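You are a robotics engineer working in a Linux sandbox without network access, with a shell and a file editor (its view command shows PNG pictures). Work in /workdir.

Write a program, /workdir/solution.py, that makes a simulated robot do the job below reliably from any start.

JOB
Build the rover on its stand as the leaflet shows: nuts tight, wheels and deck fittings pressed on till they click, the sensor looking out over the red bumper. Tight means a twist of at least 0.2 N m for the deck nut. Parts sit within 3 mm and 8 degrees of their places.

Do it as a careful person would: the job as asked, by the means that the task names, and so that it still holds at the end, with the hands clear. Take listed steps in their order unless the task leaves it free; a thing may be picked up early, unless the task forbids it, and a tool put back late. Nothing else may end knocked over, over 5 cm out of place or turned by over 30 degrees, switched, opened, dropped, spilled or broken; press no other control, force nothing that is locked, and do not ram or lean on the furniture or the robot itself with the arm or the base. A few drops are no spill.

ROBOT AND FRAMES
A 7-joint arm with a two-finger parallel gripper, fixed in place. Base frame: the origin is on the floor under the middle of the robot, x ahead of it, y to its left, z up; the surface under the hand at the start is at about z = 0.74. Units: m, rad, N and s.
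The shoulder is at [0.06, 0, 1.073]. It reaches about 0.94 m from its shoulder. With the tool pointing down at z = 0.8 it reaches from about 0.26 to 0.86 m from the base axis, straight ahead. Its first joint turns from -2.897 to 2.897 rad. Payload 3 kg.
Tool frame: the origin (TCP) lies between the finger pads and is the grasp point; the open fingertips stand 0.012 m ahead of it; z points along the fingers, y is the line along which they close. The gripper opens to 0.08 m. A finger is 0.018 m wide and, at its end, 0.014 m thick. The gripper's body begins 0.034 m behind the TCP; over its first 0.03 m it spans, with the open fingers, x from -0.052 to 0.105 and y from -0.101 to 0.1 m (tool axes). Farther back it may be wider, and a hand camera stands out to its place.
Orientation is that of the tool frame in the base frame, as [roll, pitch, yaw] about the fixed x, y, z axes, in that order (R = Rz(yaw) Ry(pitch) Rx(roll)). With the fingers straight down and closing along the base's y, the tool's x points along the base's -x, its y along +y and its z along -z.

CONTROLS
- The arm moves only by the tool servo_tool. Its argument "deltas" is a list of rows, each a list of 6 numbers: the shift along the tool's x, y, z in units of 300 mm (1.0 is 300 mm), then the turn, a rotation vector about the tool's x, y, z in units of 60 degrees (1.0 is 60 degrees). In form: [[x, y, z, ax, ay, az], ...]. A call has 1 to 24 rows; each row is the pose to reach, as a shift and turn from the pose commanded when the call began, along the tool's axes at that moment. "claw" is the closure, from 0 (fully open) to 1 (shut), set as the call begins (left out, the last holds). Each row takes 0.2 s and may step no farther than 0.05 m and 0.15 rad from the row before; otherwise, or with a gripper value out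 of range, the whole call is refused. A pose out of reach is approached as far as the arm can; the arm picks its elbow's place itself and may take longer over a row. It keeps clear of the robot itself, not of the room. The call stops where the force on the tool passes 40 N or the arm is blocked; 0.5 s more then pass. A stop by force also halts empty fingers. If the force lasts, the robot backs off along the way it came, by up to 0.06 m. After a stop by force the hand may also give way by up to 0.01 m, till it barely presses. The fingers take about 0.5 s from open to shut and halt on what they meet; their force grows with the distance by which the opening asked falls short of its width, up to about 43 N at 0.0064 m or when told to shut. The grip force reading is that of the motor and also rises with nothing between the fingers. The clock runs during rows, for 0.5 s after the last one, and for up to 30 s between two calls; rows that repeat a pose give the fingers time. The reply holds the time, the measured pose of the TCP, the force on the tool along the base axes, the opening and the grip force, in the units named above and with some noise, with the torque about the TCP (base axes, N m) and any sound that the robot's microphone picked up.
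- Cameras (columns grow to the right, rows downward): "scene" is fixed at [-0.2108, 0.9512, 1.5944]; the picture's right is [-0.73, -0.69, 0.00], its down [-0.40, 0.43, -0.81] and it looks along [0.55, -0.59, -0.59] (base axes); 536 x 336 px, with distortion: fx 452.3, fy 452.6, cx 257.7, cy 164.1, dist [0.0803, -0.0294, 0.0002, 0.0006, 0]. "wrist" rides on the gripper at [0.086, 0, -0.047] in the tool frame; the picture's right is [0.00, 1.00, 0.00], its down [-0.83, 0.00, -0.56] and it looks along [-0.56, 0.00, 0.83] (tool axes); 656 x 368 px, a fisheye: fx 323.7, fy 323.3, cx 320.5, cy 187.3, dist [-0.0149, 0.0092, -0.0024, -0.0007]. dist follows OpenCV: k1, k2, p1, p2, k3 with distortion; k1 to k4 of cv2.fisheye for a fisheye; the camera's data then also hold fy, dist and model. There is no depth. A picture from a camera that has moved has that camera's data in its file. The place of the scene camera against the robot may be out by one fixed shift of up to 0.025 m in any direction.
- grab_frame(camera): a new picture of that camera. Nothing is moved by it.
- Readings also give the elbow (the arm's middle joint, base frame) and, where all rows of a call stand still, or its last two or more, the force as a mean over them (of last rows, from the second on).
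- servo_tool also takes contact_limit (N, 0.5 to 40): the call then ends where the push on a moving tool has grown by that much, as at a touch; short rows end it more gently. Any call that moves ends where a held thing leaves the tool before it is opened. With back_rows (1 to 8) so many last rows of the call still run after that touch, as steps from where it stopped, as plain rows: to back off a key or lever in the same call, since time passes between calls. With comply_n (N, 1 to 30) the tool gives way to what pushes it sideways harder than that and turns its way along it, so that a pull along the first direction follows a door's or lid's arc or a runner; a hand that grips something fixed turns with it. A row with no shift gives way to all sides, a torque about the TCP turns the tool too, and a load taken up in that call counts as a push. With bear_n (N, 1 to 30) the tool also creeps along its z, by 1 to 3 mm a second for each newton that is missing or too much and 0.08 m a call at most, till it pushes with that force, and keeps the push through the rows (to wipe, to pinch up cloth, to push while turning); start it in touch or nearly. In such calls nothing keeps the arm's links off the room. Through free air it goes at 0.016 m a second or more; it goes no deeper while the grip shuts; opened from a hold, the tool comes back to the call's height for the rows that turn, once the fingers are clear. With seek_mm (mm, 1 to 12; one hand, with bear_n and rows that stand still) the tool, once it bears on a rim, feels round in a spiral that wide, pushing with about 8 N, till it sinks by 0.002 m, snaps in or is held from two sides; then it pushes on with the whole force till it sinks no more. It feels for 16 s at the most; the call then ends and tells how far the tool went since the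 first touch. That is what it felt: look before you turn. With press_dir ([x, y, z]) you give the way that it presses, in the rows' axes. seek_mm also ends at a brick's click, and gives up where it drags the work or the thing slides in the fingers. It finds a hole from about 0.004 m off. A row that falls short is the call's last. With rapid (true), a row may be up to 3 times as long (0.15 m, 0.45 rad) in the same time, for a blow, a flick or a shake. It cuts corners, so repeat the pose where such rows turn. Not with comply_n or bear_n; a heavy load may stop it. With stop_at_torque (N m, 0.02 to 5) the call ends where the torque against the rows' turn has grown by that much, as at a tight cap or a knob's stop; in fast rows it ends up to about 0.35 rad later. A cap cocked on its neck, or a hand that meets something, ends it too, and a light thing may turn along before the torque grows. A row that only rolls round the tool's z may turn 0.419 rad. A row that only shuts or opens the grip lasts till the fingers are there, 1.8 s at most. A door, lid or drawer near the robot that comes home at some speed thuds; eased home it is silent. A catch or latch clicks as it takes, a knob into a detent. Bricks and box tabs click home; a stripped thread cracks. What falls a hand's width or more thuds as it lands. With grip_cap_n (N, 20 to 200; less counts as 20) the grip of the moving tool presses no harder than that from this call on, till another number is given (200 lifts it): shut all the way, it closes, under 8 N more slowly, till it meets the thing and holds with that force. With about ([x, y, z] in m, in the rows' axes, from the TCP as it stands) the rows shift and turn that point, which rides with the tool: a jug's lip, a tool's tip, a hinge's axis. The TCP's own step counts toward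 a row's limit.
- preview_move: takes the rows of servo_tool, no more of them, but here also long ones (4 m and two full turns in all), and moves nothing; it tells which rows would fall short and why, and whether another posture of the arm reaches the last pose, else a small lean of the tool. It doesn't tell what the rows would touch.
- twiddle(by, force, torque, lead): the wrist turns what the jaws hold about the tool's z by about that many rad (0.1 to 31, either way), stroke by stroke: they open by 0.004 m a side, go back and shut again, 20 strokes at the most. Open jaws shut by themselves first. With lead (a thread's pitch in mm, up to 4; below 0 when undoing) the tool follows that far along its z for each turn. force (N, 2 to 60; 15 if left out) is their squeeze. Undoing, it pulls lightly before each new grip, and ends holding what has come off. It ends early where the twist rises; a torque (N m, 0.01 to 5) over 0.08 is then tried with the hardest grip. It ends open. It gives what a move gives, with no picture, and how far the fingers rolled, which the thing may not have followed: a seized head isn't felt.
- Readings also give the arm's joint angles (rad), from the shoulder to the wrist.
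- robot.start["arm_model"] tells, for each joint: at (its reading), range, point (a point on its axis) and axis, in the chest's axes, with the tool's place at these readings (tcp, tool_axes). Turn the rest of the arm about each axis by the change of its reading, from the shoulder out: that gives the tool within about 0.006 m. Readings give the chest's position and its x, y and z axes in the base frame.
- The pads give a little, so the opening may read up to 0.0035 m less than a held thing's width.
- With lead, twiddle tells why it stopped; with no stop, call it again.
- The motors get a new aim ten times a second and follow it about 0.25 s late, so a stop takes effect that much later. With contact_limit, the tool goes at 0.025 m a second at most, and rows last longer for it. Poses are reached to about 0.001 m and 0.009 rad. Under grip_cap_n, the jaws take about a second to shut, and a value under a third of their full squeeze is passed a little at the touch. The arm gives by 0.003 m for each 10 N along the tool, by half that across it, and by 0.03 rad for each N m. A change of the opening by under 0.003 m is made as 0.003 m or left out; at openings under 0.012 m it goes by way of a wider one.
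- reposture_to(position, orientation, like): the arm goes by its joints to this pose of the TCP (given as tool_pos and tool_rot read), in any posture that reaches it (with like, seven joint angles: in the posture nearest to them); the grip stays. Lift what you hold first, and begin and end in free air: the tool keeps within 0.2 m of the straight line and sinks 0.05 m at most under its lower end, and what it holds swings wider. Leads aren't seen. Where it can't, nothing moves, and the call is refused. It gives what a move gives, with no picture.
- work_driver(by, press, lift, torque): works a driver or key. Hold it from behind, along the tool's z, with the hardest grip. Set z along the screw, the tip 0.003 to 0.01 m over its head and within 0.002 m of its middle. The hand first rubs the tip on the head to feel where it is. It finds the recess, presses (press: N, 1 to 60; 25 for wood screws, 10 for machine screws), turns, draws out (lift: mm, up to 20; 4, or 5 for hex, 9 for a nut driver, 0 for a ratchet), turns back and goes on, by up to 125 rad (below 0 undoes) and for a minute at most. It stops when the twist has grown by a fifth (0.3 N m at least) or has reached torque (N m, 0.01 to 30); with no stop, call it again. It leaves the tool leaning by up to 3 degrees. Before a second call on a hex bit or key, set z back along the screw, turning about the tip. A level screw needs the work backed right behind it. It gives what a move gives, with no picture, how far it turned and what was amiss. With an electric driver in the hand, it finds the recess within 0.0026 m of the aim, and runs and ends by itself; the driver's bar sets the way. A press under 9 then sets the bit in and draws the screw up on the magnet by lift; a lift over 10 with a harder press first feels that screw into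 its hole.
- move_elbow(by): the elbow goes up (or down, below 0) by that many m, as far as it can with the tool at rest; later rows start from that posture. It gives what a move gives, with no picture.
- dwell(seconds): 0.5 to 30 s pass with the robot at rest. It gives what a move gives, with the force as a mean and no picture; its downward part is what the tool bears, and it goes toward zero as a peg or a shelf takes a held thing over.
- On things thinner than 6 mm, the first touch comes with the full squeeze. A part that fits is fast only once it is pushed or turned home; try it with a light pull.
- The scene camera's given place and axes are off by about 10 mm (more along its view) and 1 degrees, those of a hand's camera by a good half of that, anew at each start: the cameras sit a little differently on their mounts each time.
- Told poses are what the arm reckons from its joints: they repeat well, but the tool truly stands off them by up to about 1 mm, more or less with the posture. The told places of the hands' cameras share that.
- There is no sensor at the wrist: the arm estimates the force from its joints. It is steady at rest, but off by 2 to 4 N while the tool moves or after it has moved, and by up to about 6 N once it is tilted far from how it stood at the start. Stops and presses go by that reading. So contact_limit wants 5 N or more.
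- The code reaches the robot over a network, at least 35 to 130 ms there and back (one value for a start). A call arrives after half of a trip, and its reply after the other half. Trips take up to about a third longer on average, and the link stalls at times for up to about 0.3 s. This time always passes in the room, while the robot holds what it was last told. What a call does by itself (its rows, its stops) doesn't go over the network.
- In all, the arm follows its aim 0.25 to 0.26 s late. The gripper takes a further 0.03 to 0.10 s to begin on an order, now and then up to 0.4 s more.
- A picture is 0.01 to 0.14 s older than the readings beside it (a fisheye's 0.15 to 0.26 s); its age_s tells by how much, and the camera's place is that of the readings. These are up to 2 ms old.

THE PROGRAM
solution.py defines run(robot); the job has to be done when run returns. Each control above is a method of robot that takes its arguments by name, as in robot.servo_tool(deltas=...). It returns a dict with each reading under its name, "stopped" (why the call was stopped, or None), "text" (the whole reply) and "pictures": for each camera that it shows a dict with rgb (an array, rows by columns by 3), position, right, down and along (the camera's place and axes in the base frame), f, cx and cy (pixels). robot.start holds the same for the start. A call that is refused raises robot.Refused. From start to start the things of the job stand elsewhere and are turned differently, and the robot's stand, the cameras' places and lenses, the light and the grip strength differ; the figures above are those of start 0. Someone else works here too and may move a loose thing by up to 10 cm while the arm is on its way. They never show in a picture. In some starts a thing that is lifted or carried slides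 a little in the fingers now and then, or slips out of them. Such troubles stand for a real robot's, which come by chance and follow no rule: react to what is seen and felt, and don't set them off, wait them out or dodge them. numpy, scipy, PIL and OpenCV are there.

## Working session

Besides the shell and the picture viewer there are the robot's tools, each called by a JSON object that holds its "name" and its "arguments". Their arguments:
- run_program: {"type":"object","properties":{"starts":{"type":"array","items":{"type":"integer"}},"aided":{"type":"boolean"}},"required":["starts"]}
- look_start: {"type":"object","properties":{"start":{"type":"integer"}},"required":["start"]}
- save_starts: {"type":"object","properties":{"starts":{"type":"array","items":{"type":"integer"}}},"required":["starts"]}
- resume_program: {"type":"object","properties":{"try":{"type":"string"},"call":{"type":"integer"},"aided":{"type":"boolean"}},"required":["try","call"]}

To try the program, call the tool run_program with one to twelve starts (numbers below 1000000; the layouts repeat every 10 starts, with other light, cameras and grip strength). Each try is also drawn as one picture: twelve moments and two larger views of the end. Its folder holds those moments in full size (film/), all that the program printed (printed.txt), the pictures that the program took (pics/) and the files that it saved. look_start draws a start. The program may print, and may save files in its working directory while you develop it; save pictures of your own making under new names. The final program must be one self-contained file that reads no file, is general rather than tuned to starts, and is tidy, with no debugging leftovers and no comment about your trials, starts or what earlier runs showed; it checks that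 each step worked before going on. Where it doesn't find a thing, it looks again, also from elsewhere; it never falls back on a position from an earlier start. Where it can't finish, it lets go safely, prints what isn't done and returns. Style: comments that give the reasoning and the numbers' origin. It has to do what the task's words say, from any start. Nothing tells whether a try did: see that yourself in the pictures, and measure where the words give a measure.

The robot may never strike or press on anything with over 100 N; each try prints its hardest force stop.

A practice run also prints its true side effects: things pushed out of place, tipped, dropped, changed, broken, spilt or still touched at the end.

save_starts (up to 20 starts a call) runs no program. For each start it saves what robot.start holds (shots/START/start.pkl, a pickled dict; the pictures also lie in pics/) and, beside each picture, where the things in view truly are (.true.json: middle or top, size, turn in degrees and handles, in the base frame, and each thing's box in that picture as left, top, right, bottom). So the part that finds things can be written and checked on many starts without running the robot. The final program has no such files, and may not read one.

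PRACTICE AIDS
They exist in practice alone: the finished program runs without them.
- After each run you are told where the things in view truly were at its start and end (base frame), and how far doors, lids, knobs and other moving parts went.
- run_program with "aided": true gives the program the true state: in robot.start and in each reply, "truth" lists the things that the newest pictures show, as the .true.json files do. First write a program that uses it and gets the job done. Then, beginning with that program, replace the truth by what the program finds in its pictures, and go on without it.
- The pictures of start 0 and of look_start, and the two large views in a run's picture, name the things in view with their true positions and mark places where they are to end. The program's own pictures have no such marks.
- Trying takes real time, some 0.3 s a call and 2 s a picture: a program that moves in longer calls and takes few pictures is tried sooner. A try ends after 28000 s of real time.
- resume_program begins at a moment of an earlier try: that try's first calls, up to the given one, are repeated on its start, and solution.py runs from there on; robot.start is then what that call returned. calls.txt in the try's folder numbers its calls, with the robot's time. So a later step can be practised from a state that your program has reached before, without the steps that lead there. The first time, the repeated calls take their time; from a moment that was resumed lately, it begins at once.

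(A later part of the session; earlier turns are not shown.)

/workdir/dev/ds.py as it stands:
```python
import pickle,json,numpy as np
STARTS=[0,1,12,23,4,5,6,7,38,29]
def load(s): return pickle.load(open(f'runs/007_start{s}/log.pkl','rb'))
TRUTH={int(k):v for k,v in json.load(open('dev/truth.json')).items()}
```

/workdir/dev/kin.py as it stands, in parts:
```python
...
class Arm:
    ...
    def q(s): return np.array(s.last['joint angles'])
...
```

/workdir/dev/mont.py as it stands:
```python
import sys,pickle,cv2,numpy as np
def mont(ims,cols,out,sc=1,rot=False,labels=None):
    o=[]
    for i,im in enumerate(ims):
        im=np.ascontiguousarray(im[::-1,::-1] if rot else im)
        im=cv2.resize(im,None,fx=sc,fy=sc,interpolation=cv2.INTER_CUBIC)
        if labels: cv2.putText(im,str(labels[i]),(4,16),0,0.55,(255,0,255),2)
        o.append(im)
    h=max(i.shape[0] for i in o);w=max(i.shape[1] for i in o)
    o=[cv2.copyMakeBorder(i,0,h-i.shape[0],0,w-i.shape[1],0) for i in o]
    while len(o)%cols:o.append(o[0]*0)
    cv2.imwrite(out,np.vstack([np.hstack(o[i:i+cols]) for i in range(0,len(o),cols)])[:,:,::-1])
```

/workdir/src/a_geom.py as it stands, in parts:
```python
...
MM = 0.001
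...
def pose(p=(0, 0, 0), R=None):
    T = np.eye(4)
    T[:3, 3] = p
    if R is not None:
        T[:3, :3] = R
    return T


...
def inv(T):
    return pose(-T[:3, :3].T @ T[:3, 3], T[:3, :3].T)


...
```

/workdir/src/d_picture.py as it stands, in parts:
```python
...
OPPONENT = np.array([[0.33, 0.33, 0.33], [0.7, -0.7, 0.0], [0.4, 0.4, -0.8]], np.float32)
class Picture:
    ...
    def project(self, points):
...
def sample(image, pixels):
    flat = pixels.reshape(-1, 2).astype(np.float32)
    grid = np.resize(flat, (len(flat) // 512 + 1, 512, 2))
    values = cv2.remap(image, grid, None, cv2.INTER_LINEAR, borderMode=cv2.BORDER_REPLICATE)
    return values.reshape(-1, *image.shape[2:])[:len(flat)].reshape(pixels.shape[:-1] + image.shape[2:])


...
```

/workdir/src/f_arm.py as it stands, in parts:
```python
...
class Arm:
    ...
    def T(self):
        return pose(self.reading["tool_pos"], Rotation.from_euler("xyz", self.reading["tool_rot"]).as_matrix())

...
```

View /workdir/v/a.png

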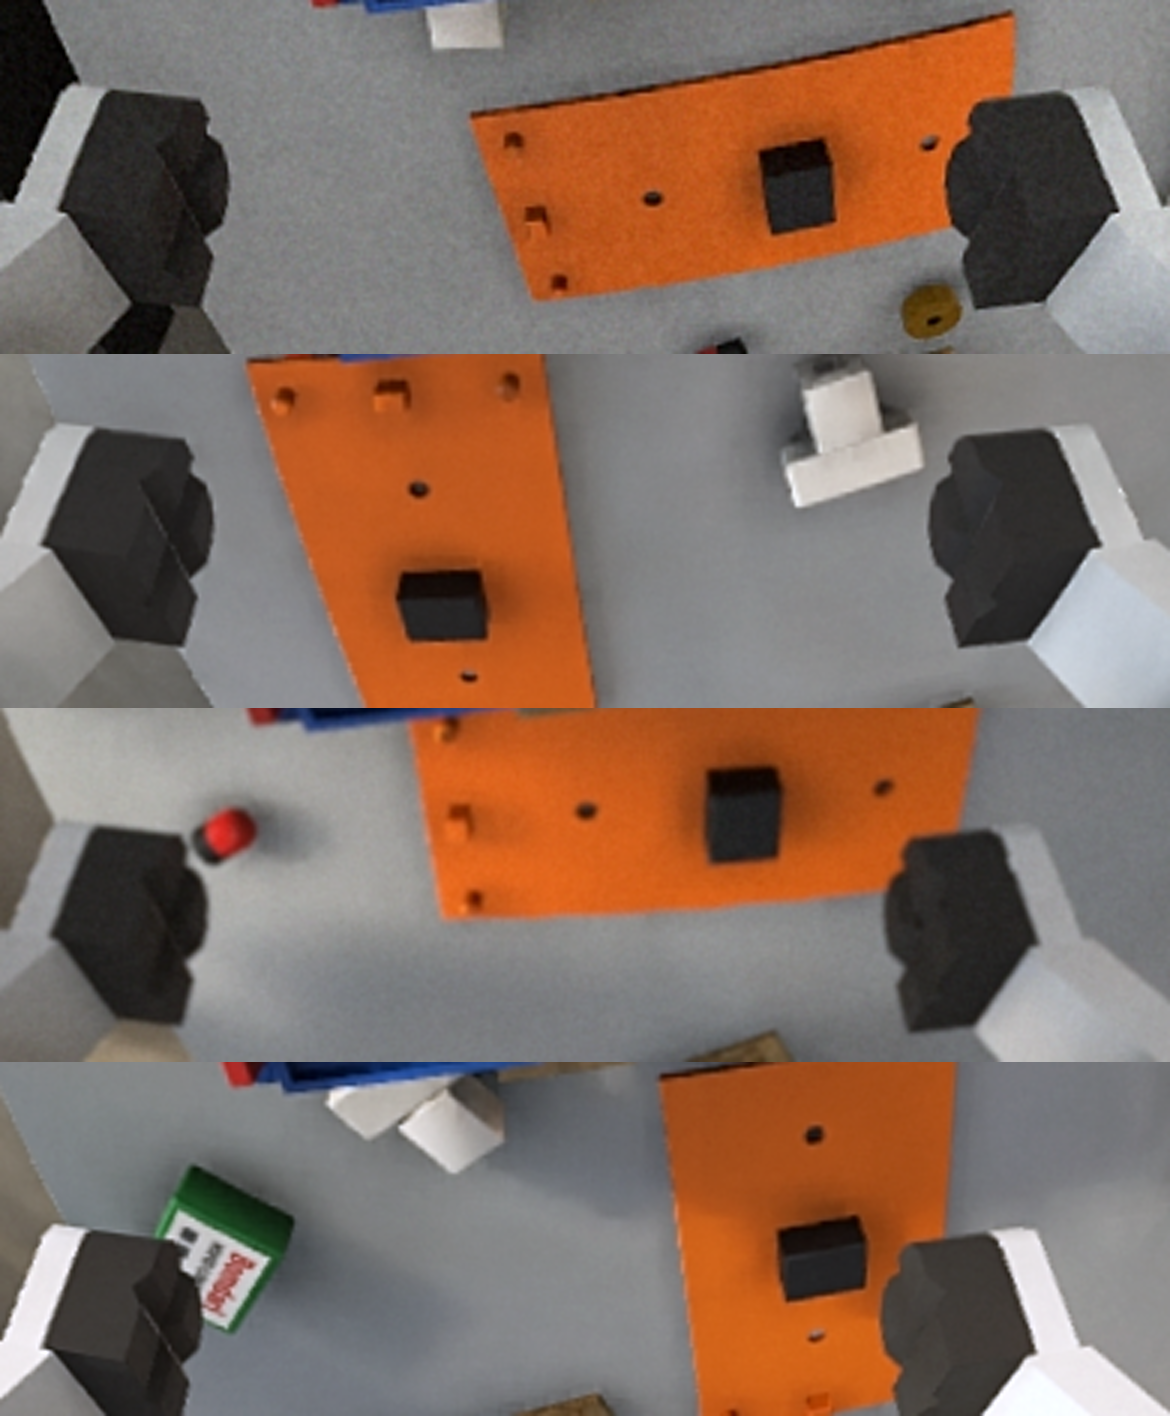

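```bash
cd /workdir; export OMP_NUM_THREADS=1; cat > dev/t22.py <<'E'
exec(open('dev/lib.py').read())
from scipy.optimize import least_squares
runs=[f'015_start{s}' for s in (100,103,105,107,109)]+[f'009_start{s}' for s in range(5)]
data=[]
for r in runs:
    fs=sorted(glob.glob(f'runs/{r}/p*.pkl'))
    Ps=[pickle.load(open(f,'rb')) for f in fs[:14]]
    mount=Ps[-1]['state']['mount']
    P=Ps[0]; d=dict(P['data']['wrist'])
    rd=P['state']['reading']
    tool=pose(rd['tool_pos'],Rotation.from_euler('xyz',rd['tool_rot']).as_matrix())
    rgb=np.median([Picture(q['data']['wrist']).rgb[230:] for q in Ps[:10]],0)
    p=Picture(d,mount); p.rgb[230:]=rgb; p.channels=p.rgb@OPPONENT.T
    p.T=inv(tool)@p.T; p.told=inv(tool)@p.told
    print(r,rd['grip_width'],p.told[:3,3]/MM,p.T[:3,3]/MM,p.focal,p.centre)
    data.append((r,p,rd['grip_width']))
pickle.dump([(r,vars(p),w) for r,p,w in data],open('dev/fing.pkl','wb'))
# draw the mean picture of a finger, rectified on the plane x=+9 and on y=40+3
ims=[]
for r,p,w in data:
    row=[]
    for s in (-1,1):
        y,z=np.meshgrid(np.arange(-5,20,0.1),np.arange(16,-16,-0.1))
        P=np.dstack([9+0*y,s*(40+y),z])*MM
        row.append(np.clip(sample(p.rgb,p.project(P))*160,0,255).astype(np.uint8))
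    ims.append(np.hstack(row))
m=np.mean(ims,0).astype(np.uint8); ims.append(m)
for im in ims:
    for k in range(0,500,50): im[::4,k]=(255,0,255)
    for k in range(10,320,50): im[k,::4]=(255,0,255)
mont(ims,3,'v/a.png',1)
E
python3 dev/t22.py
```

```text
015_start100 0.0801 [ 86.745  -0.087 -47.064] [ 82.937  -0.266 -46.926] [323.7 323.3] [320.5 187.3]
015_start103 0.0799 [ 85.299   0.832 -47.917] [ 80.413   1.738 -49.704] [323.7 323.3] [320.5 187.3]
015_start105 0.08 [ 85.34   -0.352 -47.691] [ 83.71   -2.101 -42.795] [323.7 323.3] [320.5 187.3]
015_start107 0.0801 [ 85.778   1.164 -47.435] [ 88.955   4.855 -50.259] [323.7 323.3] [320.5 187.3]
015_start109 0.0799 [ 86.69   -0.083 -47.682] [ 93.474   3.213 -45.372] [323.7 323.3] [320.5 187.3]
009_start0 0.08 [ 85.814  -0.235 -48.197] [ 82.802   0.909 -44.355] [323.7 323.3] [320.5 187.3]
009_start1 0.0801 [ 85.807   0.09  -47.561] [ 86.567  -3.388 -47.371] [323.7 323.3] [320.5 187.3]
009_start2 0.08 [ 86.301   0.698 -47.784] [ 93.432   2.074 -55.009] [323.7 323.3] [320.5 187.3]
009_start3 0.08 [ 86.529   0.066 -47.385] [ 78.439   1.315 -41.452] [323.7 323.3] [320.5 187.3]
009_start4 0.08 [ 86.923   0.119 -47.356] [ 83.013   0.131 -50.239] [323.7 323.3] [320.5 187.3]
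```

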